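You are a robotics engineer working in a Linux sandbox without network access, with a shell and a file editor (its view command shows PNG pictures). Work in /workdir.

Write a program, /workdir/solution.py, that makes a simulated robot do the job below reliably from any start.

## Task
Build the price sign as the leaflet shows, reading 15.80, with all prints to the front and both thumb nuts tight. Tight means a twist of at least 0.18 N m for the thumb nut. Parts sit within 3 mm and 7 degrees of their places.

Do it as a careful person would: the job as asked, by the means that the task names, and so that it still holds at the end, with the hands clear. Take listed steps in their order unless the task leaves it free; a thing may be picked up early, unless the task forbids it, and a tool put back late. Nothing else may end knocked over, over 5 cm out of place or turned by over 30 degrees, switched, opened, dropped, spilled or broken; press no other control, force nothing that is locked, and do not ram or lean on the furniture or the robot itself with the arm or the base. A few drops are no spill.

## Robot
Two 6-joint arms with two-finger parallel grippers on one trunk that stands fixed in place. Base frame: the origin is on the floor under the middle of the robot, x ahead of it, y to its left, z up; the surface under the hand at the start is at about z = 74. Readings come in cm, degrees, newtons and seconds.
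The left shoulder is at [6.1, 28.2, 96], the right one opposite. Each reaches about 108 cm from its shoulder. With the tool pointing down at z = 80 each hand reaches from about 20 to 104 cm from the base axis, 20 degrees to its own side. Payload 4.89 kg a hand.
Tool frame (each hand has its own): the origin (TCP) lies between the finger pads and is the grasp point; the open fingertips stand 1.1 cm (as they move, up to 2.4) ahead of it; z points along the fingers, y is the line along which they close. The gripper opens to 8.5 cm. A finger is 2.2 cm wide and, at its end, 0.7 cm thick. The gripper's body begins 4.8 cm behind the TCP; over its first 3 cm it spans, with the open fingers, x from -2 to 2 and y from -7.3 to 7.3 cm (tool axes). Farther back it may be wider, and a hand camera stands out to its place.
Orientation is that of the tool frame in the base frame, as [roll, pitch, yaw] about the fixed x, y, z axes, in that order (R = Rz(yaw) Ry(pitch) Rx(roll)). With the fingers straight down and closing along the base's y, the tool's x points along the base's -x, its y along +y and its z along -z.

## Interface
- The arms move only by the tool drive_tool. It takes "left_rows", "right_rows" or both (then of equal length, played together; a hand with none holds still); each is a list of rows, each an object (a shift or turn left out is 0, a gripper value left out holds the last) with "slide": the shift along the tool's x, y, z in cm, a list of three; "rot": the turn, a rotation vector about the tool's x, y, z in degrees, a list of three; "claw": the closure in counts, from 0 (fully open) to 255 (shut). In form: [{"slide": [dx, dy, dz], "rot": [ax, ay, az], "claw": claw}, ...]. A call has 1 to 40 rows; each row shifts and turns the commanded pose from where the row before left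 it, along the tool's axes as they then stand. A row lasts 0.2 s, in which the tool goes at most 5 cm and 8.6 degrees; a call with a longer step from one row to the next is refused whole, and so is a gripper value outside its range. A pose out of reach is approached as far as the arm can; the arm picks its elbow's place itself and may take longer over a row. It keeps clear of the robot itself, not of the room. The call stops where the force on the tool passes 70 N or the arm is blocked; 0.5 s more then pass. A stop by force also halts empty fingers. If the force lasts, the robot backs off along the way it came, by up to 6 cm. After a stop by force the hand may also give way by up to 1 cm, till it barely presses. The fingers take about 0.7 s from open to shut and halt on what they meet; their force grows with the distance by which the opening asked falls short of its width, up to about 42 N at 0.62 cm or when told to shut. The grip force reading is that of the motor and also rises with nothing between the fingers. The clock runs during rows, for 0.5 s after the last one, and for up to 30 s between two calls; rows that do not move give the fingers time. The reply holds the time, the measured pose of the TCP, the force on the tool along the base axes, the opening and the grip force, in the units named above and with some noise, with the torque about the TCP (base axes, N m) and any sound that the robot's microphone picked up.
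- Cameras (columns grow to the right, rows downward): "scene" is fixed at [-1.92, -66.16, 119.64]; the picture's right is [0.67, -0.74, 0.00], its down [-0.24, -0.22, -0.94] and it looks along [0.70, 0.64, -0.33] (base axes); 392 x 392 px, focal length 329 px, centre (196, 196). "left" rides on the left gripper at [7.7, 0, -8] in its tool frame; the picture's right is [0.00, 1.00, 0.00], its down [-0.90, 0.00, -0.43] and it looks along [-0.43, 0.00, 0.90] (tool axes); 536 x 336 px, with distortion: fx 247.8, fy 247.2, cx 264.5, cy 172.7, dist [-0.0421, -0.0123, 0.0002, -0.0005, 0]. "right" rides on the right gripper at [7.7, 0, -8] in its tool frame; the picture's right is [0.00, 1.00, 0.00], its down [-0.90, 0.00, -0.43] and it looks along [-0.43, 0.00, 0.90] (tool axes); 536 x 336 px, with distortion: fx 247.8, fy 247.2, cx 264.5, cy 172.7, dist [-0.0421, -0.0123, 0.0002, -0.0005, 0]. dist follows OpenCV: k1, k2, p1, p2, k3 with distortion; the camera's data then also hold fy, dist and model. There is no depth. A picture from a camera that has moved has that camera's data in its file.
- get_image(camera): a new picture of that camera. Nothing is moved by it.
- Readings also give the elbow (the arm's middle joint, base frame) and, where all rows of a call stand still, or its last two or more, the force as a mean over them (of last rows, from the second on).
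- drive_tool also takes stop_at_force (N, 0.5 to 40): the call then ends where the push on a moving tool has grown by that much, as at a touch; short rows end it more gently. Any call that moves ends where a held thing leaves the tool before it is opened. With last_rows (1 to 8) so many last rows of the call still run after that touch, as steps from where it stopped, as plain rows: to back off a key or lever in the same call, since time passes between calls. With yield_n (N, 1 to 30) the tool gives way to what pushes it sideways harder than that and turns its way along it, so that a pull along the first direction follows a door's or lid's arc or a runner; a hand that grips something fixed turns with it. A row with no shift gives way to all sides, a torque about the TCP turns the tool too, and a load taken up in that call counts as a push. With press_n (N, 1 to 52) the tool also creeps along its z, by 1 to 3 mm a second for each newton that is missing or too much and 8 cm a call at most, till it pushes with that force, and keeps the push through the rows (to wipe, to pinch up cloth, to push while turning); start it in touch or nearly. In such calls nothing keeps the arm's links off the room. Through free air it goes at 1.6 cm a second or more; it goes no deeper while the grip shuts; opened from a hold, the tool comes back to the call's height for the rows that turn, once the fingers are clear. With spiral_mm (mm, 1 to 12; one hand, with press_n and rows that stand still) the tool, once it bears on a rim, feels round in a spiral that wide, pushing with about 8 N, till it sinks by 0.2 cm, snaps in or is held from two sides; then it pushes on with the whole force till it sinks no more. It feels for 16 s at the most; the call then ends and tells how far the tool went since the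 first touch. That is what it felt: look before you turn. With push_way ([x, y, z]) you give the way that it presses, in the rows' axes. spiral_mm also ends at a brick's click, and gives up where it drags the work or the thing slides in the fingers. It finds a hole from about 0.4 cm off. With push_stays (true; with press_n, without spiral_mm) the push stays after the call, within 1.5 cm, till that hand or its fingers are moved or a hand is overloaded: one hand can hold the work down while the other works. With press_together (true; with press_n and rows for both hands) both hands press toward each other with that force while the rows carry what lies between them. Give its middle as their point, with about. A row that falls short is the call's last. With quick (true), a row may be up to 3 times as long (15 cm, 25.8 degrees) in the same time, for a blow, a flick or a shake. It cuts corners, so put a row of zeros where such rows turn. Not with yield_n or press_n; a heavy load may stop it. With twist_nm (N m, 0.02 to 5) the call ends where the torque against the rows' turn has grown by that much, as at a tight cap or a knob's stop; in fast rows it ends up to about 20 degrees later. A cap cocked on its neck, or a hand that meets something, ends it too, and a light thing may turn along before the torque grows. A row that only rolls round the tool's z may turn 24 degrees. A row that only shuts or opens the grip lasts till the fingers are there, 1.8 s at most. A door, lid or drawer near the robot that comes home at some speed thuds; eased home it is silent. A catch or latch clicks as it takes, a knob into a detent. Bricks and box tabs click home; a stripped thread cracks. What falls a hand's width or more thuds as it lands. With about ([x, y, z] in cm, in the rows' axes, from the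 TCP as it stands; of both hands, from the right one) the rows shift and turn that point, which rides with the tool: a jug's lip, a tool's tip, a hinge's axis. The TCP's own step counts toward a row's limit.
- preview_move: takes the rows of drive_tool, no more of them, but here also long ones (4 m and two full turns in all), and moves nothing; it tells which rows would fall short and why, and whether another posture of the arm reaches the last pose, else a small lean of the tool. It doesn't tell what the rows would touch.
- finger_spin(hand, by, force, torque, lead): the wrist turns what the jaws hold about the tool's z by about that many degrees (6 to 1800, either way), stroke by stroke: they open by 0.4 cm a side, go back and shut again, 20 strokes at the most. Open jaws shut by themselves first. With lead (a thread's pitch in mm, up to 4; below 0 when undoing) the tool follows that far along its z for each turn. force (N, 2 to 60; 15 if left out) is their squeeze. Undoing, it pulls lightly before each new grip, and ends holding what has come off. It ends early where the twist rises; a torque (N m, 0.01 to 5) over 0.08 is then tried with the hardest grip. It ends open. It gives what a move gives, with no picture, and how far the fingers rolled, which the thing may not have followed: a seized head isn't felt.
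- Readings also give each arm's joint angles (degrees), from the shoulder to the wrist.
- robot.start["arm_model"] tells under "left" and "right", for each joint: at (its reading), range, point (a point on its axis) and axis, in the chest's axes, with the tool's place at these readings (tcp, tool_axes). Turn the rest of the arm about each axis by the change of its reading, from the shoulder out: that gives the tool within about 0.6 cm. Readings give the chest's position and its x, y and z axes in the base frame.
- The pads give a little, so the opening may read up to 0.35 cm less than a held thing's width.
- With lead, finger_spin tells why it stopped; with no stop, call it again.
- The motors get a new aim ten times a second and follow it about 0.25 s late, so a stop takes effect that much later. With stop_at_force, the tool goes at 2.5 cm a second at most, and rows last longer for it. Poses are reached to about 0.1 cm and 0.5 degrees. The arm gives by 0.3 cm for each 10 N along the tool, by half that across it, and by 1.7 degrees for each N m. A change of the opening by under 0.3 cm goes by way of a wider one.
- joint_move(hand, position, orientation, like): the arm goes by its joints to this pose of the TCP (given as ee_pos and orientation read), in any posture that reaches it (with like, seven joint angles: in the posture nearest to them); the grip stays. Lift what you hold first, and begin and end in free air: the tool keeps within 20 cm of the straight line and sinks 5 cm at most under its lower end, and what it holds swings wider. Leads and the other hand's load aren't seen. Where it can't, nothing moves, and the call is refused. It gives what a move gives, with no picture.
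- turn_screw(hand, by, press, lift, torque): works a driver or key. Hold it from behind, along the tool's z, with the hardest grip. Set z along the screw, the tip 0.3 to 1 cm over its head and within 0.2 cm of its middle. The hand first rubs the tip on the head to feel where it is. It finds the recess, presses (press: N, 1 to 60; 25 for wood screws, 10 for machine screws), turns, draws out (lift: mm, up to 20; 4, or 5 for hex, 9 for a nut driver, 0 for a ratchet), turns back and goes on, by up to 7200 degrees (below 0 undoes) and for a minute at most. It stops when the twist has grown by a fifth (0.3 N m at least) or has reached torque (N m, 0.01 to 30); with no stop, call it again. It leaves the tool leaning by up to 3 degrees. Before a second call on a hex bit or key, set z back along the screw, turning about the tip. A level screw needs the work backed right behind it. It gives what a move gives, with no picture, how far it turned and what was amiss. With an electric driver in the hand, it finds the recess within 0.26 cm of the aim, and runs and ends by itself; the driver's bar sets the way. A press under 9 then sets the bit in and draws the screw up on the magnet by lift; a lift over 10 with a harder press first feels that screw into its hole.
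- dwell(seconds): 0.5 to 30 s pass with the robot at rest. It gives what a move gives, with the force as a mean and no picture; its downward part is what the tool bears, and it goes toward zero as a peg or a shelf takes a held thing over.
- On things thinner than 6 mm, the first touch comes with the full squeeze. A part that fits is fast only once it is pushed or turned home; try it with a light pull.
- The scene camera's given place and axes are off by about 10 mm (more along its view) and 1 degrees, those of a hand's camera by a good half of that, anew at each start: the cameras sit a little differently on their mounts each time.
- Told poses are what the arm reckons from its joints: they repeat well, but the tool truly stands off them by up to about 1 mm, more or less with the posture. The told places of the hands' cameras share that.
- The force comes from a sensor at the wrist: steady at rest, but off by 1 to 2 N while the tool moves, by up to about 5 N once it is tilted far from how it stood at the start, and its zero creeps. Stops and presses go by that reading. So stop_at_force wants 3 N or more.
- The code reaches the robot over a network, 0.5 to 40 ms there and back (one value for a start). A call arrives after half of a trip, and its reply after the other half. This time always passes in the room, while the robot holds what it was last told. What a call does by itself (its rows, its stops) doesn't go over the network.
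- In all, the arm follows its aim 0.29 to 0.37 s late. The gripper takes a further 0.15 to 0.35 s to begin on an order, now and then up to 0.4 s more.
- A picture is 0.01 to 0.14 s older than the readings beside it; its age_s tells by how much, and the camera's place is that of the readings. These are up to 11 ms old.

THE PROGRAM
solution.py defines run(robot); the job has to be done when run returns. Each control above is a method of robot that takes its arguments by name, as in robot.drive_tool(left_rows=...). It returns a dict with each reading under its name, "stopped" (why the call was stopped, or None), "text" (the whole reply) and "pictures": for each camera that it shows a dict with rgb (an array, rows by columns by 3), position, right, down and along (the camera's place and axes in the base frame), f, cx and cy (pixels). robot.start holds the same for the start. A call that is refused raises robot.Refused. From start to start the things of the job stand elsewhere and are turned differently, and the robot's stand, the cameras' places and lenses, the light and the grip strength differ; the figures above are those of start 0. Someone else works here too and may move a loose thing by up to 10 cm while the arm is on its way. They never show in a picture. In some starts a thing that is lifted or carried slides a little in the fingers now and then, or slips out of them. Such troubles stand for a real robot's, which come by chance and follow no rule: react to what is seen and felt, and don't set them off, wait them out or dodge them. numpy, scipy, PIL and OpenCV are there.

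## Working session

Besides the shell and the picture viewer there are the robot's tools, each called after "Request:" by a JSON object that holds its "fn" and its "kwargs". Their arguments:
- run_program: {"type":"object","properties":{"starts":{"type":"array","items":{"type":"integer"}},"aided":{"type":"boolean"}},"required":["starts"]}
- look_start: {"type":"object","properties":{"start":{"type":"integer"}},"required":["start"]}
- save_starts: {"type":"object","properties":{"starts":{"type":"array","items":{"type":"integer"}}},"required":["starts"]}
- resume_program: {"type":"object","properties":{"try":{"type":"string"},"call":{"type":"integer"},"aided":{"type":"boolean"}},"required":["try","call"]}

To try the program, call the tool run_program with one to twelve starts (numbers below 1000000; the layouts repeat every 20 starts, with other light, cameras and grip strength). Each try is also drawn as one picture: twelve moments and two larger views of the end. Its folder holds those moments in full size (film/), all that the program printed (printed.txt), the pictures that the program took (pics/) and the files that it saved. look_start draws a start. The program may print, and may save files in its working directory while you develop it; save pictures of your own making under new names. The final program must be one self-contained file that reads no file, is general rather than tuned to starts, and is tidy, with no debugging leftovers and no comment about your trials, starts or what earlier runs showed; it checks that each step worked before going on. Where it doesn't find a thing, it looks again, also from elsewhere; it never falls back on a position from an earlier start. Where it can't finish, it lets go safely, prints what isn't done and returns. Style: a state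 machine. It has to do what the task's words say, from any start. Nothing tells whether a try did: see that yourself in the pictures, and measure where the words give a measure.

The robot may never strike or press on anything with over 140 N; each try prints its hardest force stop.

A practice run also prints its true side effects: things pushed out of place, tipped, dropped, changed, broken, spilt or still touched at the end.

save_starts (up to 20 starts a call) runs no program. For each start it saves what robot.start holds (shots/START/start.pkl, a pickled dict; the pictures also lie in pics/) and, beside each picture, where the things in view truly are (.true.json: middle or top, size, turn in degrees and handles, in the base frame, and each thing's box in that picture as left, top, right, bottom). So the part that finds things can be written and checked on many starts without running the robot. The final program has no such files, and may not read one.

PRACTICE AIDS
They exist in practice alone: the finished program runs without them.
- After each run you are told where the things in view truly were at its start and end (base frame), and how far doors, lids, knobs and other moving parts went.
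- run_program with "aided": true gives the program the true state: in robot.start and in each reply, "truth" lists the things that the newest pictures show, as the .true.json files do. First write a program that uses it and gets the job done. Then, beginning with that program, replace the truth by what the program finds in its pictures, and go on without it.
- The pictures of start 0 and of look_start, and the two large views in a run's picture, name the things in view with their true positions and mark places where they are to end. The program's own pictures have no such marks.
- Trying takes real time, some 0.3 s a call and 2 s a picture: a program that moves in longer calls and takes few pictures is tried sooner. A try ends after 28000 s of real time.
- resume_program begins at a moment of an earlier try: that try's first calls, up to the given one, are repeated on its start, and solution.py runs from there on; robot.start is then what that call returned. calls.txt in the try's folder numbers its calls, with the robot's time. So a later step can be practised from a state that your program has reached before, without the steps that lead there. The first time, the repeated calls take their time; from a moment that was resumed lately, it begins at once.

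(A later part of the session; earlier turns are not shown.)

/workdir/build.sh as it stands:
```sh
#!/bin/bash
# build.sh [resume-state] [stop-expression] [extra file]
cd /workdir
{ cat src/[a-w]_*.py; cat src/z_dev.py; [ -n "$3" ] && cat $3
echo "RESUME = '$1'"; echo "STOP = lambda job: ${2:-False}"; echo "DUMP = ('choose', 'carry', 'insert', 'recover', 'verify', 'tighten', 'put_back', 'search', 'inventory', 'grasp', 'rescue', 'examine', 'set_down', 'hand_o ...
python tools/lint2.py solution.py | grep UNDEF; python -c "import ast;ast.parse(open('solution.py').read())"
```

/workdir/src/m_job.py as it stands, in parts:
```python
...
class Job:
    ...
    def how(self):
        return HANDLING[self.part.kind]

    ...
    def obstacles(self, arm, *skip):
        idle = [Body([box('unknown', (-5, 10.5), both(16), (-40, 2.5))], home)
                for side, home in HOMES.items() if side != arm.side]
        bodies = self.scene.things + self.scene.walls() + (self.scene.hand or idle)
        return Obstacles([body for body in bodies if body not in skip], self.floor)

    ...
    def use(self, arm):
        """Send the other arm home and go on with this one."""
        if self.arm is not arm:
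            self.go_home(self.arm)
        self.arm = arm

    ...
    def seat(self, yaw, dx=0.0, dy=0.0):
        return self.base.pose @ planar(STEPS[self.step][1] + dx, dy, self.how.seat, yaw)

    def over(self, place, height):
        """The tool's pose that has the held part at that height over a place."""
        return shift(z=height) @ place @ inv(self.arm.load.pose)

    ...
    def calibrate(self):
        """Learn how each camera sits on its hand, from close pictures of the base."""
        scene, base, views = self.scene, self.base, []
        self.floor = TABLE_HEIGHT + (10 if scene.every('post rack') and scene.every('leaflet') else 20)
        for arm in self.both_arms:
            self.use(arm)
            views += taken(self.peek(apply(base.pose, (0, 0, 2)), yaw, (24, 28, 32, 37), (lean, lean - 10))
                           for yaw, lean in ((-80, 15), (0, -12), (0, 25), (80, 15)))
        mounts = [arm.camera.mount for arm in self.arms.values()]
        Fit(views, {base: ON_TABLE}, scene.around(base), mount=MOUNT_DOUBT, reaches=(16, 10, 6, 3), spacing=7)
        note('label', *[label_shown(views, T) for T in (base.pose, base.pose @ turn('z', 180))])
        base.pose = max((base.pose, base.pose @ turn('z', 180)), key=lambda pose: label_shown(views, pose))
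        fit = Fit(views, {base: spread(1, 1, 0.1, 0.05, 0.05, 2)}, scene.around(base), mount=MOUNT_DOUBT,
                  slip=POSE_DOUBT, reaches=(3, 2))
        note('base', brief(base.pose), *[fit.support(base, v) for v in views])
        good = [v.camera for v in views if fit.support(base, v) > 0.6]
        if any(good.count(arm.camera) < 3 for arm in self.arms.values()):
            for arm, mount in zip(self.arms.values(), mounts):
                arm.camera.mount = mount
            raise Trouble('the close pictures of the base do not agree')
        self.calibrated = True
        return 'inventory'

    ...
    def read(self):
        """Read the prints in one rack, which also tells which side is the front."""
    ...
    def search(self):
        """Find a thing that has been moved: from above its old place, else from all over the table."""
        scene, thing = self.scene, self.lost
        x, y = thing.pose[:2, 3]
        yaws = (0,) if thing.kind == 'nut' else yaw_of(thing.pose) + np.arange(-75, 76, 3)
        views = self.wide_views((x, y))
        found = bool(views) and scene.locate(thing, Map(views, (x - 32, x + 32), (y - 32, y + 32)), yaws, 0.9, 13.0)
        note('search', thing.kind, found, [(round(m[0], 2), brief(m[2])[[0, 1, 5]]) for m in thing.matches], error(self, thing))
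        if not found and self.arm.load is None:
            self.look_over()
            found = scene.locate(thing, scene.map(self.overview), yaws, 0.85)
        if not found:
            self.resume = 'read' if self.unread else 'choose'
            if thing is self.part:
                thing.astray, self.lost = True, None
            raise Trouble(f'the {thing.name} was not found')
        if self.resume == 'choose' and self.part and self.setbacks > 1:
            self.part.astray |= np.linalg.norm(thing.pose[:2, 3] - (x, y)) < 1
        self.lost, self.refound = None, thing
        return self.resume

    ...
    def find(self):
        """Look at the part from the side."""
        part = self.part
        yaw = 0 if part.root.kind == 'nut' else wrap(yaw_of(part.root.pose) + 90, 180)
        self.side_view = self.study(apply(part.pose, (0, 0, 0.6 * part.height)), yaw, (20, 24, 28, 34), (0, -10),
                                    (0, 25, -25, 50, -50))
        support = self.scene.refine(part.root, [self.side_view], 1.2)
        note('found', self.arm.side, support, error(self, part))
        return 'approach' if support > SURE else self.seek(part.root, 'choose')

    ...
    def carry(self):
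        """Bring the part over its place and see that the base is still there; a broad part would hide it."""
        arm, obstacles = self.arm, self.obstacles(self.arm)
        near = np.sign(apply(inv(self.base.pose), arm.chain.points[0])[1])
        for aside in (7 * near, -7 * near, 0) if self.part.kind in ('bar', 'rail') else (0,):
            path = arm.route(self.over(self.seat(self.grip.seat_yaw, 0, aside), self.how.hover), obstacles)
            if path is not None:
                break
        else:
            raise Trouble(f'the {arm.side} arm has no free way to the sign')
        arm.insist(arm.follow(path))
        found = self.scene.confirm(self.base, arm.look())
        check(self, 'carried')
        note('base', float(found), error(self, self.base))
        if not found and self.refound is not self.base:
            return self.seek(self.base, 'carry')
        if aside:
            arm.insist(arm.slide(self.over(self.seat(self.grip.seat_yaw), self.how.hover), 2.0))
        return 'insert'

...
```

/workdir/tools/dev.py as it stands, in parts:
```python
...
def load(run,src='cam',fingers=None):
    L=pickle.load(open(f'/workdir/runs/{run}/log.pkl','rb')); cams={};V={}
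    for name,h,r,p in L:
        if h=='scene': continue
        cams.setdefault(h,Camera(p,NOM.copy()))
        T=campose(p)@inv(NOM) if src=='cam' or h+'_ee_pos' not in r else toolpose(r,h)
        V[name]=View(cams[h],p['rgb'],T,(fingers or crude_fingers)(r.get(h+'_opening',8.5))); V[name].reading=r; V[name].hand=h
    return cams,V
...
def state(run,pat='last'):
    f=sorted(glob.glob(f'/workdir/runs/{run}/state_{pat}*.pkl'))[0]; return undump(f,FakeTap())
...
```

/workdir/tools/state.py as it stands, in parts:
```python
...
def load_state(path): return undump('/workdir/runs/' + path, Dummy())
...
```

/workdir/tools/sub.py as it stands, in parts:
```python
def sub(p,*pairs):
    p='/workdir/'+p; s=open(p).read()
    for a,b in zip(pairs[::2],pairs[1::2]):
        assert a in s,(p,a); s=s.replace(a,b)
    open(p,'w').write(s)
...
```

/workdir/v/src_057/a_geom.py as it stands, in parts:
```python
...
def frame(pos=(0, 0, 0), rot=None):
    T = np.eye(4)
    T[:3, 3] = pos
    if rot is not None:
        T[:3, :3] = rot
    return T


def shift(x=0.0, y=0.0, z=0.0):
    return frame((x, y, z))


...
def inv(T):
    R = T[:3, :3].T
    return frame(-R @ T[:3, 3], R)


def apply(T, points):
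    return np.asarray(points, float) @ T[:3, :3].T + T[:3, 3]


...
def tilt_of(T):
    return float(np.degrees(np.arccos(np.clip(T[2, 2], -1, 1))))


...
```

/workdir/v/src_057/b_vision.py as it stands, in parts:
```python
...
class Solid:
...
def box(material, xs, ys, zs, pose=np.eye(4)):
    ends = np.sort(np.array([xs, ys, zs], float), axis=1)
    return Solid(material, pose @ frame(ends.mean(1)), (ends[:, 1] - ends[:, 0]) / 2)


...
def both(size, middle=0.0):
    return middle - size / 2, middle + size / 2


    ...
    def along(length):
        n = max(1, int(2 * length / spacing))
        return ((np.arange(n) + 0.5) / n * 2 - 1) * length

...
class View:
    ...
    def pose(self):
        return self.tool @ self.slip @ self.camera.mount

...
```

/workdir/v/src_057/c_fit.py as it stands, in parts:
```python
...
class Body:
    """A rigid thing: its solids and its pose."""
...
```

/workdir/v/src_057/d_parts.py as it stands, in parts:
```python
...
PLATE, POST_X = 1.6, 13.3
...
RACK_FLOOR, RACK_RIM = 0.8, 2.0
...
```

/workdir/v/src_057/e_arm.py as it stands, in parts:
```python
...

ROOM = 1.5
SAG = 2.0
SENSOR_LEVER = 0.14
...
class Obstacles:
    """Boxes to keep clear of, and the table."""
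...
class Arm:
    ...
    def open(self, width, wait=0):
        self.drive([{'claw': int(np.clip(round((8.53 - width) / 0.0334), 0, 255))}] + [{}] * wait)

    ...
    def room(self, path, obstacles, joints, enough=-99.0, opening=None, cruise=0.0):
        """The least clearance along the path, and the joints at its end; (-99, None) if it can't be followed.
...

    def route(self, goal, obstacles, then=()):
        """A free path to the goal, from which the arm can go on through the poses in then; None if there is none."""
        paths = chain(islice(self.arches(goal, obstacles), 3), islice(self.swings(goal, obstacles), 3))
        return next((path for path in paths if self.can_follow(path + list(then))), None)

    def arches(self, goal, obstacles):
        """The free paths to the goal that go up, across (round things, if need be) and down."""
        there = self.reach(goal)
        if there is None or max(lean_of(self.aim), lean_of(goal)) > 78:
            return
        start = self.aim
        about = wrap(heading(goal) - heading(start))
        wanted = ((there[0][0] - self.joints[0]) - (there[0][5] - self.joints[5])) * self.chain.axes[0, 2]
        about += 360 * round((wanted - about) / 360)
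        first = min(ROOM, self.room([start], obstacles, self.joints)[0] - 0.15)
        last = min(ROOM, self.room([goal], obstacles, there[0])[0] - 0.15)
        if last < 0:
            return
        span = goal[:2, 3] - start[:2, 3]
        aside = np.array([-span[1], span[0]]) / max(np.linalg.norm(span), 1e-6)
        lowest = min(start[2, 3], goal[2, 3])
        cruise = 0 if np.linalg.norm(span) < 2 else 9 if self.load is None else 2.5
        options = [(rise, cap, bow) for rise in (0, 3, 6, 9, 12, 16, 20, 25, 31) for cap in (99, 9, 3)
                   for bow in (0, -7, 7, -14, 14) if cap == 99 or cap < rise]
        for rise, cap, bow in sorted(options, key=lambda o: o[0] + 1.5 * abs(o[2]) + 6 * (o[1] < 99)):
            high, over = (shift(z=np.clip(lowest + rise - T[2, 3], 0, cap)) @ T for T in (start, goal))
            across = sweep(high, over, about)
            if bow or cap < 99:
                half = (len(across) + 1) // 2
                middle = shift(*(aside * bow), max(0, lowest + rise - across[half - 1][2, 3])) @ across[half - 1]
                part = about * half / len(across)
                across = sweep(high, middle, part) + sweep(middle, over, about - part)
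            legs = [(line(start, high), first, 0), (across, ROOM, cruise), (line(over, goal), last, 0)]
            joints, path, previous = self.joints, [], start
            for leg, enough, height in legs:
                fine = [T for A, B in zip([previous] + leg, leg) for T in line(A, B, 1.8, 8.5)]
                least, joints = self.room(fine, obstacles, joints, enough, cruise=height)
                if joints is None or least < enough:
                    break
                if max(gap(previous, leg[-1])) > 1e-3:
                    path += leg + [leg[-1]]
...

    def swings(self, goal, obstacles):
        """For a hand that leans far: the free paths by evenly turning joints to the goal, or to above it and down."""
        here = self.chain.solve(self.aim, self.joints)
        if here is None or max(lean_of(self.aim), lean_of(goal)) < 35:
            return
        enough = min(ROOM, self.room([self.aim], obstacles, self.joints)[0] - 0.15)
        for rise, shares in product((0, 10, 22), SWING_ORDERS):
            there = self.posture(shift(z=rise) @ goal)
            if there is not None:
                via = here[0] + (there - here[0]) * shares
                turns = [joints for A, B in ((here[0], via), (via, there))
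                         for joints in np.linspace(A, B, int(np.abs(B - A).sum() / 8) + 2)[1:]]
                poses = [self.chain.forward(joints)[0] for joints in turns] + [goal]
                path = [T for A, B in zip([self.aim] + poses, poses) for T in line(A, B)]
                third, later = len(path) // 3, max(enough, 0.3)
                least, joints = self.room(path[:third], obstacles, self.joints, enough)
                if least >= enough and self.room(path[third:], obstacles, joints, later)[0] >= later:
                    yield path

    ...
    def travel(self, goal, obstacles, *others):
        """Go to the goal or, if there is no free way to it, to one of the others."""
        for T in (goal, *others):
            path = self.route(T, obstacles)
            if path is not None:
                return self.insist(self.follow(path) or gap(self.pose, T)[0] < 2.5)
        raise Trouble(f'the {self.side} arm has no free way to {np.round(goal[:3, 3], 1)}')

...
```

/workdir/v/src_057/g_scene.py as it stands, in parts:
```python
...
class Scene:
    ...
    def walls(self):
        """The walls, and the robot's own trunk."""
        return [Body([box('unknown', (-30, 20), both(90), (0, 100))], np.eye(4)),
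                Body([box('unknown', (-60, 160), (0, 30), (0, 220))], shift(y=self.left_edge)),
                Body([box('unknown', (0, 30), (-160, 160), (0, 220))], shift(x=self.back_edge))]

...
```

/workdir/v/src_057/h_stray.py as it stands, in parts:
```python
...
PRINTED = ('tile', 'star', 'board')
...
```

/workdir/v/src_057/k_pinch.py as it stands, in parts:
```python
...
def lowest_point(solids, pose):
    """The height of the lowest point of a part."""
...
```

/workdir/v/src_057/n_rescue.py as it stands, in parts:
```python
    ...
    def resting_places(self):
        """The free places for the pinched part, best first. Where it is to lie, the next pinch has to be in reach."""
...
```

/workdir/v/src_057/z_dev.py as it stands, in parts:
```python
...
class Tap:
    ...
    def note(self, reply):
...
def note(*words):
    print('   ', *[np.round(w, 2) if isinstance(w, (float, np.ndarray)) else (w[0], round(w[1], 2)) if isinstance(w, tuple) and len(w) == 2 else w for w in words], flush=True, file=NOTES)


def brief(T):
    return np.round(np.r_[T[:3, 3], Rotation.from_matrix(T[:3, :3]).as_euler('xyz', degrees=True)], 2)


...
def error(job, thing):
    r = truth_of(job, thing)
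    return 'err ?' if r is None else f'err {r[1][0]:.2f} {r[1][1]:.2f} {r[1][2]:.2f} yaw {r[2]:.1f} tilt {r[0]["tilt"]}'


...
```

```bash
cd /workdir && cat src/k_pinch.py | sed -n 1,110p; grep -n "def free_places" -A 26 src/g_scene.py
```

```text
# ---------------------------------------------------------------- taking up a part as it lies
# A part is righted in steps, from one rest on the table to the next. A rest is given as a turn from upright;
# from the slanting ones the part tips on by itself.

RESTS = {'tile': (('y', 90), ('x', 90)), 'post': (('x', 90), ('y', 90)), 'nut': (('x', 58), ('x', 90), ('x', 180)),
         'bar': (('x', 46), ('x', 90)), 'rail': (('x', 45), ('x', 90), ('x', 135))}
PINCH_DEPTHS = np.r_[-6, -4.5, -3, -2, -1.5, np.arange(-1, 0.8, 0.07), 0.9, 1.2, 1.6]
PINCH_GAP = 0.9
MOST_LEAN = 63


def finger_balls(opening):
    """The hand as balls, with the very corners of its fingers."""
    tip, y = finger_tip(opening), opening / 2
    corners = [(x, y + out, tip, 0) for x in (-1.1, 0, 1.1) for out in (0, 0.7)]
    corners += [(x, y + 1.35, tip - 0.85, 0) for x in (-0.7, 0.7)]
    return np.vstack([hand_balls(opening), corners, np.multiply(corners, (1, -1, 1, 1))])


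def lowest_point(solids, pose):
    """The height of the lowest point of a part."""
    heights = []
    for s in solids:
        T = pose @ s.pose
        across = np.hypot(*T[2, :2]) * s.half[0] if s.is_round else np.abs(T[2, :2]) @ s.half[:2]
        heights.append(T[2, 3] - across - abs(T[2, 2]) * s.half[2])
    return min(heights)


def pinch_boxes(part):
    """The boxes across which a part can be pinched, each with the axis along which the fingers close."""
    body = part.solids[0]
    if part.kind == 'nut':
        up = inv(part.pose)[:3, 2]
        first = np.degrees(np.arctan2(up[1], up[0])) + 90
        return [(Solid('black', body.pose @ turn('z', first + more), (1.28, 0.2, 0.46)), 0)
                for more in (range(0, 180, 30) if abs(up[2]) > 0.95 else (0,))]
    boxes = [(body, k) for k in range(3) if body.half[k] < 3.7 and (k < 2 or part.kind not in ('star', 'post'))]
    if part.kind == 'star':
        boxes += [(Solid('red', shift(z=5.2) @ turn('y', angle), (3.43, 0.19, 0.95)), 0) for angle in (-15, 15)]
        boxes += [(Solid('red', shift(z=5.2), (2.4, 0.19, 3.0)), 1)]
    return boxes


def rests(part, solid):
    """The poses on the table that are no farther from upright than the part is now."""
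    turns = [frame(rot=part.pose[:3, :3])]
    if part.kind in RESTS:
        turns = [turn(axis, sign * angle) @ frame(rot=solid.pose[:3, :3].T) for axis, angle in RESTS[part.kind]
                 for sign in (-1, 1) if angle < max(90, tilt_of(part.pose)) + 20] + [np.eye(4)]
    return [shift(z=TABLE_HEIGHT - lowest_point(part.solids, T)) @ T for T in turns]


class Pinch:
    """A way to take a part as it lies: the tool's pose in the part's frame, the width between the fingers, and
    the rest to which it can be brought. It is let go short of that by drop, where the hand can't go lower."""

    def __init__(self, hold, width, rest, drop, merit):
        self.hold, self.width, self.rest, self.drop, self.merit = hold, width, rest, drop, merit
        self.opening = min(width + PINCH_GAP, 8.5)


def approaches(part, solid, k):
    """Poses of the tool that close along the box's axis k, with the fingertips at a spot of its side."""
    T = part.pose @ solid.pose
    across = T[:3, k]
    if abs(across[2]) > 0.75:
        return
    down = (across * across[2] - (0, 0, 1)) / np.hypot(*across[:2])
    level = frame(rot=np.column_stack([np.cross(across, down), across, down]))
    long, short = sorted({0, 1, 2} - {k}, key=lambda n: -solid.half[n])
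    span = max(0.0, solid.half[long] - 1.1)
    ledge = max(0.0, solid.half[short] - 2.0) * np.sign(T[2, short]) * T[:3, short]
    spots = [offset * T[:3, long] for offset in np.linspace(-span, span, 1 + 2 * min(4, int(span + 0.5)))]
    if part.kind == 'nut':
        spots = [offset * level[:3, 0] for offset in (-0.9, -0.45, 0, 0.45, 0.9)]
    for spot, flip, pitch in product(spots, (0, 180), range(-60, 61, 15)):
        yield frame(T[:3, 3] + ledge + spot) @ level @ turn('z', flip) @ turn('y', pitch) @ \
            shift(z=-finger_tip(2 * solid.half[k]))


def pinches(part, others):
    """The ways in which the fingers can get round the part between the other things, best first."""
    near = [b for b in pieces(others) if Obstacles([b], 0).clearance(body_balls(part)) < 22]
    things, table = Obstacles(near, TABLE_HEIGHT), Obstacles([], TABLE_HEIGHT)
    centre, found = np.mean(bounds(part.solids), 0), []
    for solid, k in pinch_boxes(part):
        with_part = Obstacles(near + pieces([Body([solid], part.pose) if part.kind == 'nut' else part]), TABLE_HEIGHT)
        width, goals = 2 * solid.half[k], rests(part, solid)
        ticks = [np.arange(0.05 - h, h, 0.1) if n != k else [0] for n, h in enumerate(solid.half)]
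        side = apply(solid.pose, np.stack(np.meshgrid(*ticks), -1).reshape(-1, 3))
        shut, wide = finger_balls(width), finger_balls(min(width + PINCH_GAP, 8.5))
        for tool in approaches(part, solid, k):
            tools = tool @ step_frames(np.outer(PINCH_DEPTHS, np.eye(6)[2]))
            rooms = np.minimum.accumulate(with_part.clearances(tools, wide))
            free = np.cumprod((rooms > 0.08) & (things.clearances(tools, shut) > 0.04)).sum()
            holds = inv(part.pose) @ tools[:free]
            for rest in goals if free and lean_of(tool) < MOST_LEAN else ():
                drops = np.maximum(0.12 - table.clearances(rest @ holds, np.vstack([shut, wide])), 0)
                may_fall = part.kind not in RESTS or 100 < tilt_of(rest) < 170
                usable = np.flatnonzero(drops <= (2.5 if may_fall else 0.3 * (tilt_of(rest) > 80)))
                if lean_of(rest @ holds[0]) > MOST_LEAN or not len(usable):
                    continue
                n = usable[-1]
                x, _, z = apply(inv(holds[n]), side).T
                touching = side[(np.abs(x) < 1.1) & (np.abs(z - finger_tip(width) + 1.85) < 1.85)]
                if len(touching) > 15:
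                    firmness = min(len(touching), 80) / 80 - 0.04 * np.linalg.norm(touching.mean(0) - centre)
144:    def free_places(self, part, rest, near, tried=()):
145-        """Poses of a part that rests that way on the table with room all round; the best and nearest first,
146-        but rather not where it was tried before."""
147-        brink = Body([box('unknown', (0, self.front_edge + 3), both(200), (0, 100))], np.eye(4))
148-        others, places = Obstacles(self.things + self.walls() + [brink], 0), []
149-        rest = shift(*-apply(rest, np.mean(bounds(part.solids), 0))[:2]) @ rest
150-        spots = np.array([shift(x, y) for x in range(41, 78, 3) for y in range(-36, 37, 3)])
151-        for yaw in range(0, 360, 30):
152-            pose = turn('z', yaw) @ rest
153-            balls = body_balls(Body(part.solids, pose))
154-            rooms = others.clearances(spots, balls[np.linspace(0, len(balls) - 1, 12).astype(int)])
155-            merits = np.minimum(rooms, 12) - 0.05 * np.linalg.norm(spots[:, :2, 3] - near[:2, 3], axis=1)
156-            merits -= sum(1.5 * (np.linalg.norm(spots[:, :2, 3] - old[:2, 3], axis=1) < 7) for old in tried)
157-            places += [(merits[k] - 0.01 * gap(pose, near)[1], spots[k] @ pose) for k in np.argsort(-merits)[:40:8]]
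158-        return [pose for _, pose in sorted(places, key=lambda place: -place[0])]
159-
160-    def patches(self, thing):
161-        patches = list(PATCHES[thing.kind])
162-        for rider in self.riders(thing):
163-            if rider.kind in RIDER_PATCHES and not rider.placed:
164-                tint, width = RIDER_PATCHES[rider.kind]
165-                x = (inv(thing.pose) @ rider.pose)[0, 3]
166-                patches.append(Patch(tint, 6.0, both(width, x), both(0.7), None, True))
167-        return patches
168-
169-    def vacant(self, thing, x, y):
170-        """Where on a grid the thing's middle could be without lying in another thing."""
```

```bash
cd /workdir && grep -n "def walls" -A 16 src/g_scene.py; ls runs/059_start247/film; python - <<'E'
import glob,json,pickle,numpy as np
for s in range(20):
    names={}
    for f in glob.glob(f'/workdir/shots/{s}/**/*.true.json', recursive=True):
        d=json.load(open(f)); d=d.get('things',d) if isinstance(d,dict) else d
        for t in d: names[t['name']]=t
    b=names.get('sign base'); p=names.get('post holder') or names.get('grooved post'); n=names.get('name board')
    known=('tile','post','bar','board','rail','nut','star','base')
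    print(s, 'post', p and np.round(p['centre'][:2]), 'board', n and np.round(n['centre'][:2]), [(k[:14],*np.round(t['centre'][:2]).astype(int).tolist()) for k,t in names.items() if not any(w in k for w in known)])
E
```

```text
70:    def walls(self):
71-        """The walls, and the robot's own trunk."""
72-        return [Body([box('unknown', (-30, 20), both(90), (0, 100))], np.eye(4)),
73-                Body([box('unknown', (-60, 160), (0, 30), (0, 220))], shift(y=self.left_edge)),
74-                Body([box('unknown', (0, 30), (-160, 160), (0, 220))], shift(x=self.back_edge))]
75-
76-    def shapes(self, but):
77-        """All but that thing as obstacles, each in its true shape."""
78-        return Obstacles(pieces([t for t in self.things if t is not but]) + self.walls(), TABLE_HEIGHT)
79-
80-    def map(self, views):
81-        return Map(views, (self.front_edge + 1, self.back_edge - 4), (-56, self.left_edge - 1))
82-
83-    def every(self, kind):
84-        return [t for t in self.things if t.kind == kind]
85-
86-    def riders(self, thing):
00_0s.png
01_51s.png
02_127s.png
03_208s.png
04_333s.png
05_524s.png
06_805s.png
07_995s.png
08_1227s.png
09_1514s.png
10_2008s.png
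11_2381s.png
0 post [ 64. -42.] board [ 84. -31.] []
1 post [ 56. -42.] board [ 70. -34.] []
2 post [ 56. -38.] board [ 81. -29.] []
3 post [ 50. -41.] board [ 76. -34.] []
4 post [ 67. -40.] board [ 90. -30.] []
5 post [ 64. -44.] board [ 82. -34.] []
6 post [ 40. -26.] board [ 73. -31.] []
7 post [ 47. -33.] board [ 78. -26.] []
8 post [ 57. -37.] board [ 70. -34.] []
9 post [ 70. -44.] board [ 80. -32.] []
10 post [ 56. -46.] board [ 75. -33.] []
11 post [ 63. -43.] board [ 75. -36.] []
12 post [ 41. -40.] board [ 61. -22.] []
13 post [ 66. -45.] board [ 79. -33.] []
14 post [ 55. -44.] board [ 79. -32.] []
15 post [ 52. -35.] board [ 73. -25.] []
16 post [ 48. -33.] board [ 67. -29.] []
17 post [ 60. -41.] board [ 83. -30.] []
18 post [ 38. -37.] board [ 71. -19.] []
19 post [ 52. -44.] board [ 74. -34.] []
```

```bash
cd /workdir && cat src/f_map.py | sed -n 1,75p; cat > /tmp/t3.py <<'E'
import glob, cv2, numpy as np
fs = sorted(glob.glob('/workdir/runs/059_start247/pics/*_right.png'))
print(fs[:5])
E
python /tmp/t3.py; f=$(ls runs/059_start247/pics/*_right.png | sort -t/ -k4 -n | sed -n '2,3p'); python tools/mont.py /tmp/m.png 1 2 $f
```

```text
# ---------------------------------------------------------------- finding things on the table

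def open_sight(view):
    """1 where the picture shows the room, 0 where it shows the hand itself."""
    width, height = view.camera.size
    grid = np.stack(np.meshgrid(np.arange(2, width, 4), np.arange(2, height, 4)), -1)
    depth = cast(view.pose[:3, 3], view.rays(grid.reshape(-1, 2)), [(view.tool, s) for s in view.masks])[0]
    free = cv2.erode(np.isinf(depth).reshape(grid.shape[:2]).astype(np.uint8), np.ones((3, 3)))
    return cv2.resize(free, (width, height), interpolation=cv2.INTER_NEAREST).astype(np.float32)


def ramp(value, low, high):
    return np.clip((value - low) / (high - low), 0, 1)


def tints(rgb):
    """How much each pixel, balanced on the table's colour, looks like each of the kit's colours (0 to 1)."""
    r, g, b = np.moveaxis(rgb, -1, 0)
    total = r + g + b + 20
    warm, ruddy = (r - b) / total - 0.045, (r - g) / total - 0.016
    depth, hue = np.hypot(warm, ruddy), np.degrees(np.arctan2(ruddy, warm))

    def around(middle, width):
        return ramp(np.abs(hue - middle), width + 5, width)

    yellow, red = ramp(depth, 0.08, 0.22) * around(-2, 12), ramp(depth, 0.12, 0.35) * around(52, 11)
    plain = ramp(depth, 0.2, 0.11)
    return {'orange': ramp(depth, 0.2, 0.4) * around(31, 6), 'yellow': yellow, 'red': red,
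            'print': np.maximum(ramp(depth, 0.15, 0.3) * around(25, 38) * (1 - around(28, 4)), yellow),
            'brass': ramp(depth, 0.05, 0.13) * around(8, 11), 'steel': ramp(-warm, 0.03, 0.06),
            'wood': ramp(depth, 0.04, 0.11) * ramp(depth, 0.36, 0.28) * around(22, 9),
            'teal': ramp(-ruddy, 0.04, 0.12), 'cool': ramp(-warm, 0.015, 0.04), 'plain': plain,
            'white': ramp(-warm, 0.015, 0.035) * ramp(total, 330, 430) * plain, 'table': ramp(depth, 0.04, 0.02),
            'dark': ramp(total, 370, 250) * plain * ramp(-warm, 0.0, 0.03)}


def table_colour(views):
    """The colour that the table has in these views."""
    spots, colours = [(x, y, TABLE_HEIGHT) for x in range(30, 80, 2) for y in range(-50, 52, 2)], []
    for view in views:
        pixels = view.pixels(spots)
        colours.append(view.sample(pixels)[view.camera.inside(pixels) & (view.sample(pixels, open_sight(view)) > 0.9)])
    return np.median(np.vstack(colours), 0)


class Patch:
    """A rectangle at height z that should have a tint, which a ring round it (from that far out) should lack.
    An upright one is a cut through a face that need not show in every view."""

    def __init__(self, tint, z, xs, ys, ring=0.5, upright=False):
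        self.tint, self.z, self.xs, self.ys, self.ring, self.upright = tint, z, xs, ys, ring, upright

    def kernel(self, yaw, cell):
        reach = np.hypot(np.abs(self.xs).max(), np.abs(self.ys).max()) + (self.ring or 0) + 2
        ticks = np.arange(-int(reach / cell), int(reach / cell) + 1) * cell
        c, s = np.cos(np.radians(yaw)), np.sin(np.radians(yaw))
        x, y = c * ticks + s * ticks[:, None], c * ticks[:, None] - s * ticks
        outside = np.maximum(np.maximum(self.xs[0] - x, x - self.xs[1]), np.maximum(self.ys[0] - y, y - self.ys[1]))
        inner = ramp(outside, cell / 2, -cell / 2)
        if self.ring is None:
            return (inner / inner.sum()).astype(np.float32)
        ring = ramp(np.abs(outside - self.ring - 0.6), 0.6 + cell / 2, 0.6 - cell / 2)
        return (inner / inner.sum() - ring / ring.sum()).astype(np.float32)


class Map:
    """What several views show of a stretch of the table, laid out as seen from above."""

    def __init__(self, views, xs, ys, cell=0.4):
        self.views, self.cell = views, cell
        self.xs, self.ys = np.arange(*xs, cell), np.arange(*ys, cell)
        self.sights = [open_sight(v) for v in views]
        self.tints = [tints(cv2.GaussianBlur(v.rgb, (0, 0), 0.8)) for v in views]
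['/workdir/runs/059_start247/pics/000_right.png', '/workdir/runs/059_start247/pics/002_right.png', '/workdir/runs/059_start247/pics/021_right.png', '/workdir/runs/059_start247/pics/024_right.png', '/workdir/runs/059_start247/pics/028_right.png']
```

View /tmp/m.png

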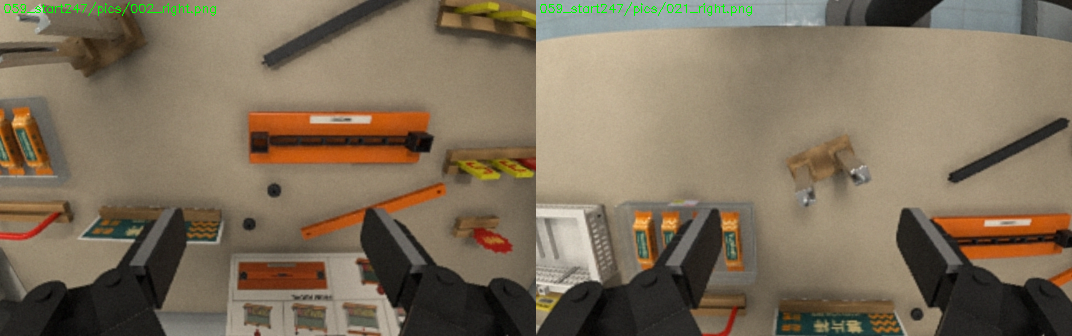

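```bash
cd /workdir && cat runs/057_start260/pics/024_right.json 2>/dev/null | head -c 600; ls runs/057_start260/pics | grep png | head -14 | tr '\n' ' '; cat > /tmp/t4.py <<'E'
import glob, cv2, json, numpy as np
tiles = []
for s in range(260, 280):
    d = glob.glob(f'/workdir/runs/05[78]_start{s}')[0]
    best = None
    for f in sorted(glob.glob(d + '/pics/*_right.json'))[:6]:
        c = json.load(open(f))
        p = np.array(c['position'])
        if best is None and p[1] < -25 and p[2] > 110 and p[0] > 55: best = f, c
    f, c = best
    im = cv2.imread(f[:-4] + 'png')
    xs, ys = np.arange(105, 35, -0.4), np.arange(-25, -75, -0.4)
    P = np.stack(np.broadcast_arrays(xs[:, None], ys[None], 75.5), -1) - c['position']
    R = np.array([c['right'], c['down'], c['along']])
    q = P @ R.T
    u = q[..., :2] / q[..., 2:]
    r2 = (u ** 2).sum(-1, keepdims=True); k = c.get('dist', [0, 0])
    u = u * (1 + k[0] * r2 + k[1] * r2 ** 2) * c['f'] + (c['cx'], c['cy'])
    t = cv2.remap(im, u[..., 0].astype('f4'), u[..., 1].astype('f4'), cv2.INTER_LINEAR)
    for y in (-40, -50, -60): t[::3, int((-25 - y) / 0.4)] = (0, 0, 255)
    for x in (50, 70, 90): t[int((105 - x) / 0.4), ::3] = (0, 0, 255)
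    cv2.putText(t, str(s % 20), (2, 14), 0, 0.5, (0, 255, 0))
    tiles.append(cv2.copyMakeBorder(t, 2, 2, 2, 2, 0))
cv2.imwrite('/tmp/m.png', np.vstack([np.hstack(tiles[k:k + 10]) for k in (0, 10)]))
E
python /tmp/t4.py; grep -h " edge " runs/059*/notes.txt runs/051*/notes.txt | cut -c1-30 | tr '\n' ';'
```

```text
{"position": [64.41, -30.83, 117.1], "right": [0.0004, 1.0, 0.0017], "down": [0.9026, -0.0011, 0.4306], "along": [0.4306, 0.0014, -0.9026], "f": 247.8, "cx": 264.5, "cy": 172.7, "fy": 247.2, "dist": [-0.0421, -0.0123, 0.0002, -0.0005, 0], "model": "radial", "age_s": 0.024}000_left.png 000_right.png 000_scene.png 001_left.png 002_right.png 008_left.png 011_left.png 015_left.png 021_right.png 024_right.png 028_right.png 032_right.png 035_right.png 039_right.png     edge 22.8 58.6 base 0.71 l;    edge 17.2 63.0 base 0.59 l;    edge 22.8 67.8 base 0.79 l;    edge 22.8 57.8 base 0.56 l;    edge 22.8 57.0 base 0.33 l;    edge 23.6 57.4 base 0.57 l;    edge 28.8 57.4 base 0.57 l;    edge 17.6 58.6 base 0.58 l;    edge 23.6 55.8 base 0.42 l;    edge 16.8 62.6 base 0.52 l;    edge 18.4 58.2 base 0.42 l;    edge 28.4 57.4 base 0.57 l;    edge 22.8 57.8 base 0.39 l;    edge 22.8 57.0 base 0.42 l;    edge 22.4 56.2 base 0.41 l;    edge 22.8 57.4 base 0.63 l;    edge 34.0 62.2 base 0.61 l;
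```

View /tmp/m.png

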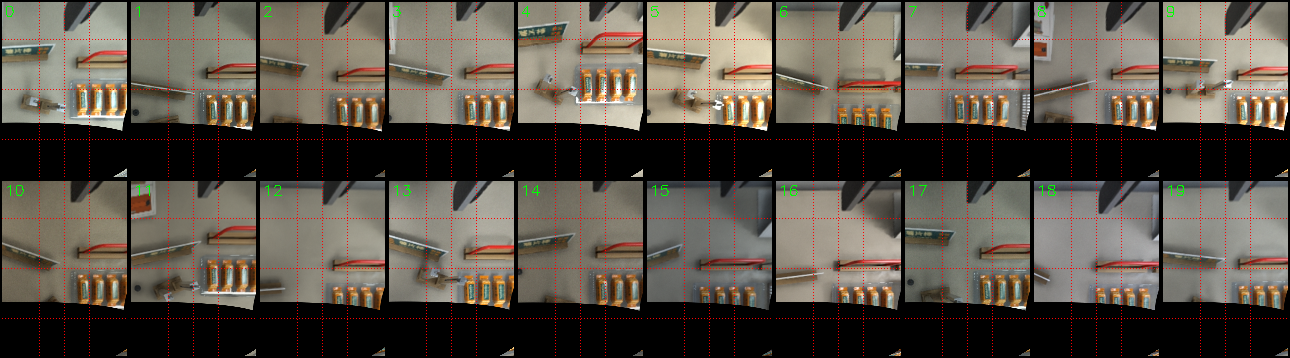

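```bash
cd /workdir; grep -v "HEARD\|trace \[" runs/059_start252/notes.txt | grep -A22 -m1 "find board" | cut -c1-200; grep "board" runs/059_start252/printed.txt | cut -c1-150; sed -n 84,143p src/g_scene.py
```

```text
[963] 1538s find board
    found right 0.34 err -0.06 0.04 0.00 yaw -0.0 tilt 0
    SETBACK find the board rack is not where it was
[966] 1542s search board
    search board rack True [(np.float64(0.38), array([ 61.19, -21.35, -85.08])), (np.float64(0.4), array([ 61.25, -21.99, -85.06])), (np.float64(0.17), array([ 61.05, -19.58, -85.11]))] err 0.12 0.04 
[972] 1547s choose board
[972] 1547s find board
    found right 0.37 err -0.02 0.05 0.00 yaw -0.0 tilt 0
    SETBACK find the board rack is not where it was
[975] 1549s search board
    search board rack True [(np.float64(0.4), array([ 61.25, -21.91, -84.99])), (np.float64(0.36), array([ 61.25, -22.01, -84.95])), (np.float64(0.18), array([ 61.08, -19.95, -85.02]))] err 0.20 0.03 
[981] 1553s choose board
[981] 1553s recover board
    leads [ 61.13 -21.41  78.23   0.67] [ 48.22 -63.44  77.98   0.34] [ 47.56 -69.86  79.53   0.19] [ 48.61 -71.88  76.19   0.16] [ 62.1  -59.49  79.87   0.16] [ 42.42 -48.87  86.77   0.05]
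[990] 1564s examine board
    merit 3 0.65
    orient [0.85 0.37 0.   0.  ]
    TRACED 1000 board at [ 61.2 -21.4  78.4] tilt 0 True err [ 0.05 -0.    0.03] tilt 0
[1000] 1578s take_up board
[1000] 1578s approach board
    above ('right', 180, 0, 0) 3.66 0.48 0.99 err 0.01 0.02 0.00 yaw 0.0 tilt 0
[1004] 1583s grasp board
    gripped 0.4 25.9 [0.3 0.3 0.1]
find: the board rack is not where it was
find: the board rack is not where it was
TRACED 1000 board at [ 61.2 -21.4  78.4] tilt 0 True err [ 0.05 -0.    0.03] tilt 0
        return [t for t in self.things if t.kind == kind]

    def riders(self, thing):
        return [t for t in self.things if t.carrier is thing]

    def whole(self, thing):
        """The thing and what stands in it, as one body."""
        extra = [s.moved(inv(thing.pose) @ t.pose) for t in self.riders(thing) for s in t.solids]
        return Body(thing.solids + extra, thing.pose)

    def move(self, thing, pose):
        for rider in self.riders(thing):
            rider.pose = pose @ inv(thing.pose) @ rider.pose
        thing.pose = pose

    def around(self, thing):
        """What else may hide the thing in a picture."""
        return self.hand + [t for t in self.things
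                            if thing not in (t, t.carrier) and np.linalg.norm(t.pose[:2, 3] - thing.pose[:2, 3]) < 35]

    def refine(self, thing, views, reach):
        """Fit a thing that is within reach (cm) of its pose to the views; gives the share of confirmed edges."""
        body, others = self.whole(thing), self.around(thing)
        length = np.ptp(bounds(thing.solids), axis=0)[0]
        swing = STILL if thing.kind == 'nut' else (min(12, 70 * reach / length), 9)
        snap(body, views, others, step_grid((reach, 17), (reach, 17), STILL, STILL, STILL, swing))
        fit = Fit(views, {body: ON_TABLE}, others, reaches=(4, 2.5))
        self.move(thing, planar(*body.pose[:2, 3], TABLE_HEIGHT, yaw_of(body.pose)))
        return fit.support(body)

    def confirm(self, thing, view):
        """Touch up a thing's pose if the view shows it about there; else leave it and give False."""
        was, body = thing.pose, self.whole(thing)
        fit = Fit([view], {body: spread(0.15, 0.15, 0.03, 0.03, 0.03, 0.4)}, self.around(thing), reaches=(4, 2.5))
        self.move(thing, planar(*body.pose[:2, 3], TABLE_HEIGHT, yaw_of(body.pose)))
        note('confirm', fit.support(body))
        if fit.support(body) > SURE or self.refine(thing, [view], 1.0) > SURE:
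            return True
        self.move(thing, was)
        return False

    def align(self, views, thing):
        """Correct the views' poses by a thing whose pose is taken as right."""
        Fit(views, {}, self.around(thing), [self.whole(thing)], slip=spread(0.15, 0.15, 0.1, 0.2, 0.2, 0.3),
            reaches=(4, 2.5))

    def measure(self, part, views, steps, allowed):
        """The share of a part's edges that the views confirm, and its pose relative to where it is taken to be."""
        bodies, others = [Body(part.solids, part.pose) for _ in range(2)], self.around(part)
        snap(bodies[1], views, others, steps)
        shares = [Fit(views, {body: allowed}, others, reaches=(3, 2)).share(body) for body in bodies]
        best = int(shares[1] > shares[0] + 0.02)
        return shares[best], inv(part.pose) @ bodies[best].pose

    def post_lean(self, post, views):
        """How far a post's top stands off its place, along the sign."""
        miss = self.measure(post, views, step_grid(STILL, STILL, STILL, STILL, (2.5, 11), STILL),
                            spread(0.05, 0.05, 0.05, 0.3, 1.5, 2))[1]
        return apply(miss, (0, 0, STUD_HEIGHT))[0] * (post.pose[:3, 0] @ post.carrier.pose[:3, 0])
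```

```bash
cd /workdir && sed -n 1,68p src/g_scene.py | cut -c1-150; grep -n "PRINTED =" -B1 -A1 src/*.py
```

```text
# ---------------------------------------------------------------- what stands where

SHAPES = {'base': base_solids, 'post': post_solids, 'bar': bar_solids, 'board': board_solids, 'rail': rail_solids,
          'nut': nut_solids, 'star': star_solids, 'leaflet': leaflet_solids, 'post rack': post_holder_solids,
          'tile rack': lambda: rack_solids(26, 0.92), 'board rack': lambda: rack_solids(24, 0.5),
          'star rack': lambda: rack_solids(9, 0.5)}
LOADS = {'tile rack': [('tile', x, 0) for x in RACK_SLOTS], 'post rack': [('post', -3.5, 0), ('post', 3.5, 180)],
         'board rack': [('board', 0, 0)], 'star rack': [('star', 0, 0)]}
PATCHES = {
    'base': [Patch('orange', 1.5, both(30.3), both(8.9)), Patch('plain', 1.5, both(10), both(1.1, -3.4), None)],
    'rail': [Patch('orange', 1.2, both(29.2), both(2.4))],
    'bar': [Patch('dark', 1.2, both(24.4), both(1.8)), Patch('plain', 1.2, both(24.4), both(6), None)],
    'nut': [Patch('dark', 1.2, both(2.1), both(2.1)), Patch('plain', 1.2, both(6), both(6), None)],
    'tile rack': [Patch('wood', 2.0, both(26), both(4.4))],
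    'star rack': [Patch('wood', 2.0, both(9), both(4.4))],
    'board rack': [Patch('wood', 2.0, both(24), both(4.4))],
    'post rack': [Patch('wood', 0.8, both(12), both(6))],
    'leaflet': [Patch('white', 0.8, both(42), (0.2, 1.4), None), Patch('table', 0, both(42), (-2.5, -0.6), None),
                Patch('white', 4, both(42), (-1, 5))],
}
RIDER_PATCHES = {'tile': ('print', 2.0), 'star': ('red', 6.0), 'board': ('cool', 24.0)}
KIT = ('base', 'leaflet', 'tile rack', 'tile rack', 'star rack', 'board rack', 'post rack', 'rail', 'bar', 'nut', 'nut')
LEAST_MATCH = {'base': 0.27, 'leaflet': 0.14, 'tile rack': 0.45, 'star rack': 0.48, 'board rack': 0.27,
               'post rack': 0.28, 'rail': 0.5, 'bar': 0.52, 'nut': 0.68}
ON_TABLE = spread(1.5, 1.5, 0.03, 0.03, 0.03, 8)
SURE = 0.46
STILL = (0, 1)


class Thing(Body):
    """A part, a rack or the base. What stands in a carrier moves with it."""

    def __init__(self, kind, pose, carrier=None):
        self.kind, self.carrier, self.home, self.print = kind, carrier, None, None
        self.placed, self.astray = False, False
        self.name = 'unread' if kind == 'tile' else kind
        super().__init__(tile_solids(self.name) if kind == 'tile' else SHAPES[kind](), pose)

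    def label(self, name):
        if self.kind == 'tile':
            self.name, self.solids = name, tile_solids(name)

    @property
    def height(self):
        return bounds(self.solids)[1][2]

    @property
    def middle(self):
        return apply(self.pose, np.mean(bounds(self.solids), 0))

    @property
    def root(self):
        return self.carrier or self


class Scene:
    """The things found so far, the walls and, while both hands are at one part, the one that keeps still."""

    def __init__(self):
        self.things, self.front_edge, self.left_edge = [], 20.0, 80.0
        self.hand = []

    @property
    def back_edge(self):
        """The table reaches at least as far as the leaflet's stand."""
        return min([t.pose[0, 3] + 21 for t in self.every('leaflet')] + [115.0])
src/h_stray.py-5-TINT_OF = {'black': 'dark', 'hole': 'dark', 'white': 'cool', 'teal': 'cool', 'mirror': 'steel'}
src/h_stray.py:6:PRINTED = ('tile', 'star', 'board')
src/h_stray.py-7-LEAST_MERIT = 0.58
```

```bash
cd /workdir && cat > /tmp/e5.py <<'E'
exec(open('/workdir/tools/sub.py').read())
sub('src/e_arm.py', "ROOM = 1.5\n", "ROOM, TIGHT_ROOM = 1.5, 0.6\n")
sub('src/e_arm.py', """    def route(self, goal, obstacles, then=()):
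        \"\"\"A free path to the goal, from which the arm can go on through the poses in then; None if there is none.\"\"\"
        paths = chain(islice(self.arches(goal, obstacles), 3), islice(self.swings(goal, obstacles), 3))
""", """    def route(self, goal, obstacles, then=(), margin=ROOM):
        \"\"\"A free path to the goal, from which the arm can go on through the poses in then; None if there is none.\"\"\"
        paths = chain(islice(self.arches(goal, obstacles, margin), 3), islice(self.swings(goal, obstacles, margin), 3))
""")
sub('src/e_arm.py', "def arches(self, goal, obstacles):", "def arches(self, goal, obstacles, margin):")
sub('src/e_arm.py', "first = min(ROOM, self.room([start]", "first = min(margin, self.room([start]")
sub('src/e_arm.py', "last = min(ROOM, self.room([goal]", "last = min(margin, self.room([goal]")
sub('src/e_arm.py', "(across, ROOM, cruise)", "(across, margin, cruise)")
sub('src/e_arm.py', "def swings(self, goal, obstacles):", "def swings(self, goal, obstacles, margin):")
sub('src/e_arm.py', "enough = min(ROOM, self.room([self.aim]", "enough = min(margin, self.room([self.aim]")
sub('src/e_arm.py', """        for T in (goal, *others):
            path = self.route(T, obstacles)
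""", """        for margin, T in product((ROOM, TIGHT_ROOM), (goal, *others)):
            path = self.route(T, obstacles, margin=margin)
""")
sub('src/m_job.py', """        for aside in (7 * near, -7 * near, 0) if self.part.kind in ('bar', 'rail') else (0,):
            path = arm.route(self.over(self.seat(self.grip.seat_yaw, 0, aside), self.how.hover), obstacles)
""", """        asides = (7 * near, -7 * near, 0) if self.part.kind in ('bar', 'rail') else (0,)
        for margin, aside in product((ROOM, TIGHT_ROOM), asides):
            path = arm.route(self.over(self.seat(self.grip.seat_yaw, 0, aside), self.how.hover), obstacles, (), margin)
""")
sub('src/g_scene.py', """        but rather not where it was tried before.\"\"\"
        brink = Body([box('unknown', (0, self.front_edge + 3), both(200), (0, 100))], np.eye(4))
        others, places = Obstacles(self.things + self.walls() + [brink], 0), []
""", """        but rather not where it was tried before. They keep to the kit's stretch, for other goods lie beyond it.\"\"\"
        right_end = min(t.pose[1, 3] for t in self.things if not t.astray) - 10
        limits = [Body([box('unknown', xs, ys, (0, 100))], np.eye(4))
                  for xs, ys in (((0, self.front_edge + 3), both(200)), ((0, 200), (-200, right_end)))]
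        others, places = Obstacles(self.things + self.walls() + limits, 0), []
""")
sub('src/g_scene.py', """ON_TABLE = spread""", """SLOTS = {'tile rack': (26, RACK_FLOOR), 'board rack': (24, RACK_FLOOR), 'star rack': (9, RACK_FLOOR), 'base': (23, PLATE)}
ON_TABLE = spread""")
sub('src/g_scene.py', """    def free_places(self""", """    def square_up(self, part):
        \"\"\"If a flat part has come to stand in a slot, bring its pose in line with that and give the slot's holder.
        Gripped askew, it would take the holder along.\"\"\"
        for holder in [t for t in self.things if t.kind in SLOTS]:
            (length, floor), local = SLOTS[holder.kind], inv(holder.pose) @ part.pose
            x, y, z = apply(inv(holder.pose), part.middle)
            across = local[:3, 1] * np.sign(local[1, 1])
            if abs(x) < length / 2 and abs(y) < 0.6 and across[1] > 0.98 \\
                    and lowest_point(part.solids, local) < floor + 0.8:
                spin = Rotation.from_rotvec(np.cross(across, (0, 1, 0))).as_matrix()
                part.pose = holder.pose @ frame((x, 0, z), spin) @ shift(-x, -y, -z) @ local
                return holder
        return None

    def free_places(self""")
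sub('src/n_rescue.py', """        part = self.part
        if part.kind == 'nut' and tilt_of(part.pose) < 10""", """        part = self.part
        holder = self.scene.square_up(part) if part.kind in PRINTED else None
        note('holder', getattr(holder, 'kind', None), error(self, part))
        if part.kind == 'nut' and tilt_of(part.pose) < 10""")
sub('src/n_rescue.py', """                self.use(arm)
                return 'approach'
""", """                self.use(arm)
                part.carrier = holder
                return 'approach'
""")
sub('src/m_job.py', """            if thing is self.part:
                thing.astray, self.lost = True, None
""", """            if self.part is thing or (self.part and self.part.carrier is thing and self.setbacks > 3):
                self.part.astray, self.lost = True, None
""")
E
python /tmp/e5.py; grep -n "arches(\|swings(\|\.route(" src/*.py | cut -c1-140; cat > /tmp/t2.py <<'E'
exec(open('/workdir/tools/state.py').read())
job = load_state('059_start247/state_carry_1162.pkl')
arm = job.arm
goal = job.over(job.seat(job.grip.seat_yaw), job.how.hover)
print([arm.route(goal, job.obstacles(arm), (), m) is not None for m in (ROOM, TIGHT_ROOM)])
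for f in sorted(glob.glob('/workdir/runs/059_start247/state_set_down_9[0-9][0-9].pkl'))[:2]:
    job = load_state(f[14:])
    print(job.part.name, [brief(p)[[0,1,5]].tolist() for p in job.resting_places()[:5]])
E
python /tmp/t2.py; ls runs/059_start250/state_*2[5-7]*
```

```text
src/e_arm.py:305:        paths = chain(islice(self.arches(goal, obstacles, margin), 3), islice(self.swings(goal, obstacles, margin), 3))
src/e_arm.py:308:    def arches(self, goal, obstacles, margin):
src/e_arm.py:355:    def swings(self, goal, obstacles, margin):
src/e_arm.py:392:            path = self.route(T, obstacles, margin=margin)
src/m_job.py:163:            path = arm.route(shift(y=inward * aside) @ arm.facing(target, yaw + more, distance, lean), obstacles)
src/m_job.py:194:                path = arm.route(planar(x - back, y, 109, yaw) @ turn('y', lean) @ DOWN, self.obstacles(arm))
src/m_job.py:439:            path = arm.route(shift(z=rise) @ part.pose @ self.grip.hold, self.obstacles(arm))
src/m_job.py:506:            path = arm.route(self.over(self.seat(self.grip.seat_yaw, 0, aside), self.how.hover), obstacles, (), margin)
src/n_rescue.py:119:            path = arm.route(tool @ shift(z=-6), self.obstacles(arm), (tool, shift(z=6) @ tool))
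src/n_rescue.py:178:                path = arm.route(shift(z=4.5) @ goal, obstacles, (goal, clear, shift(z=8) @ clear))
src/n_rescue.py:202:                path = arm.route(shift(z=6) @ tool, self.obstacles(arm), (tool, way @ tool))
src/n_rescue.py:234:            path = arm.route(goal, self.obstacles(arm), [goal @ shift(z=-8)])
[False, True]
rail [[41.8, 0.46, -60.0], [41.8, -0.46, -120.0], [50.46, -14.2, -30.0], [46.54, -12.8, 150.0], [47.93, -0.0, -90.0]]
rail [[52.54, -15.8, -30.0], [40.2, -2.54, -120.0], [52.2, -18.46, -60.0], [50.46, -14.2, 150.0], [41.8, -3.46, 60.0]]
runs/059_start250/state_carry_251.pkl
runs/059_start250/state_choose_127.pkl
runs/059_start250/state_choose_425.pkl
runs/059_start250/state_examine_262.pkl
runs/059_start250/state_grasp_276.pkl
runs/059_start250/state_insert_326.pkl
runs/059_start250/state_recover_253.pkl
runs/059_start250/state_search_425.pkl
runs/059_start250/state_verify_225.pkl
```

```bash
cd /workdir && ./build.sh 059_start250/state_examine_262.pkl "job.step == 4" drops.py
```

```text
(no output)
```

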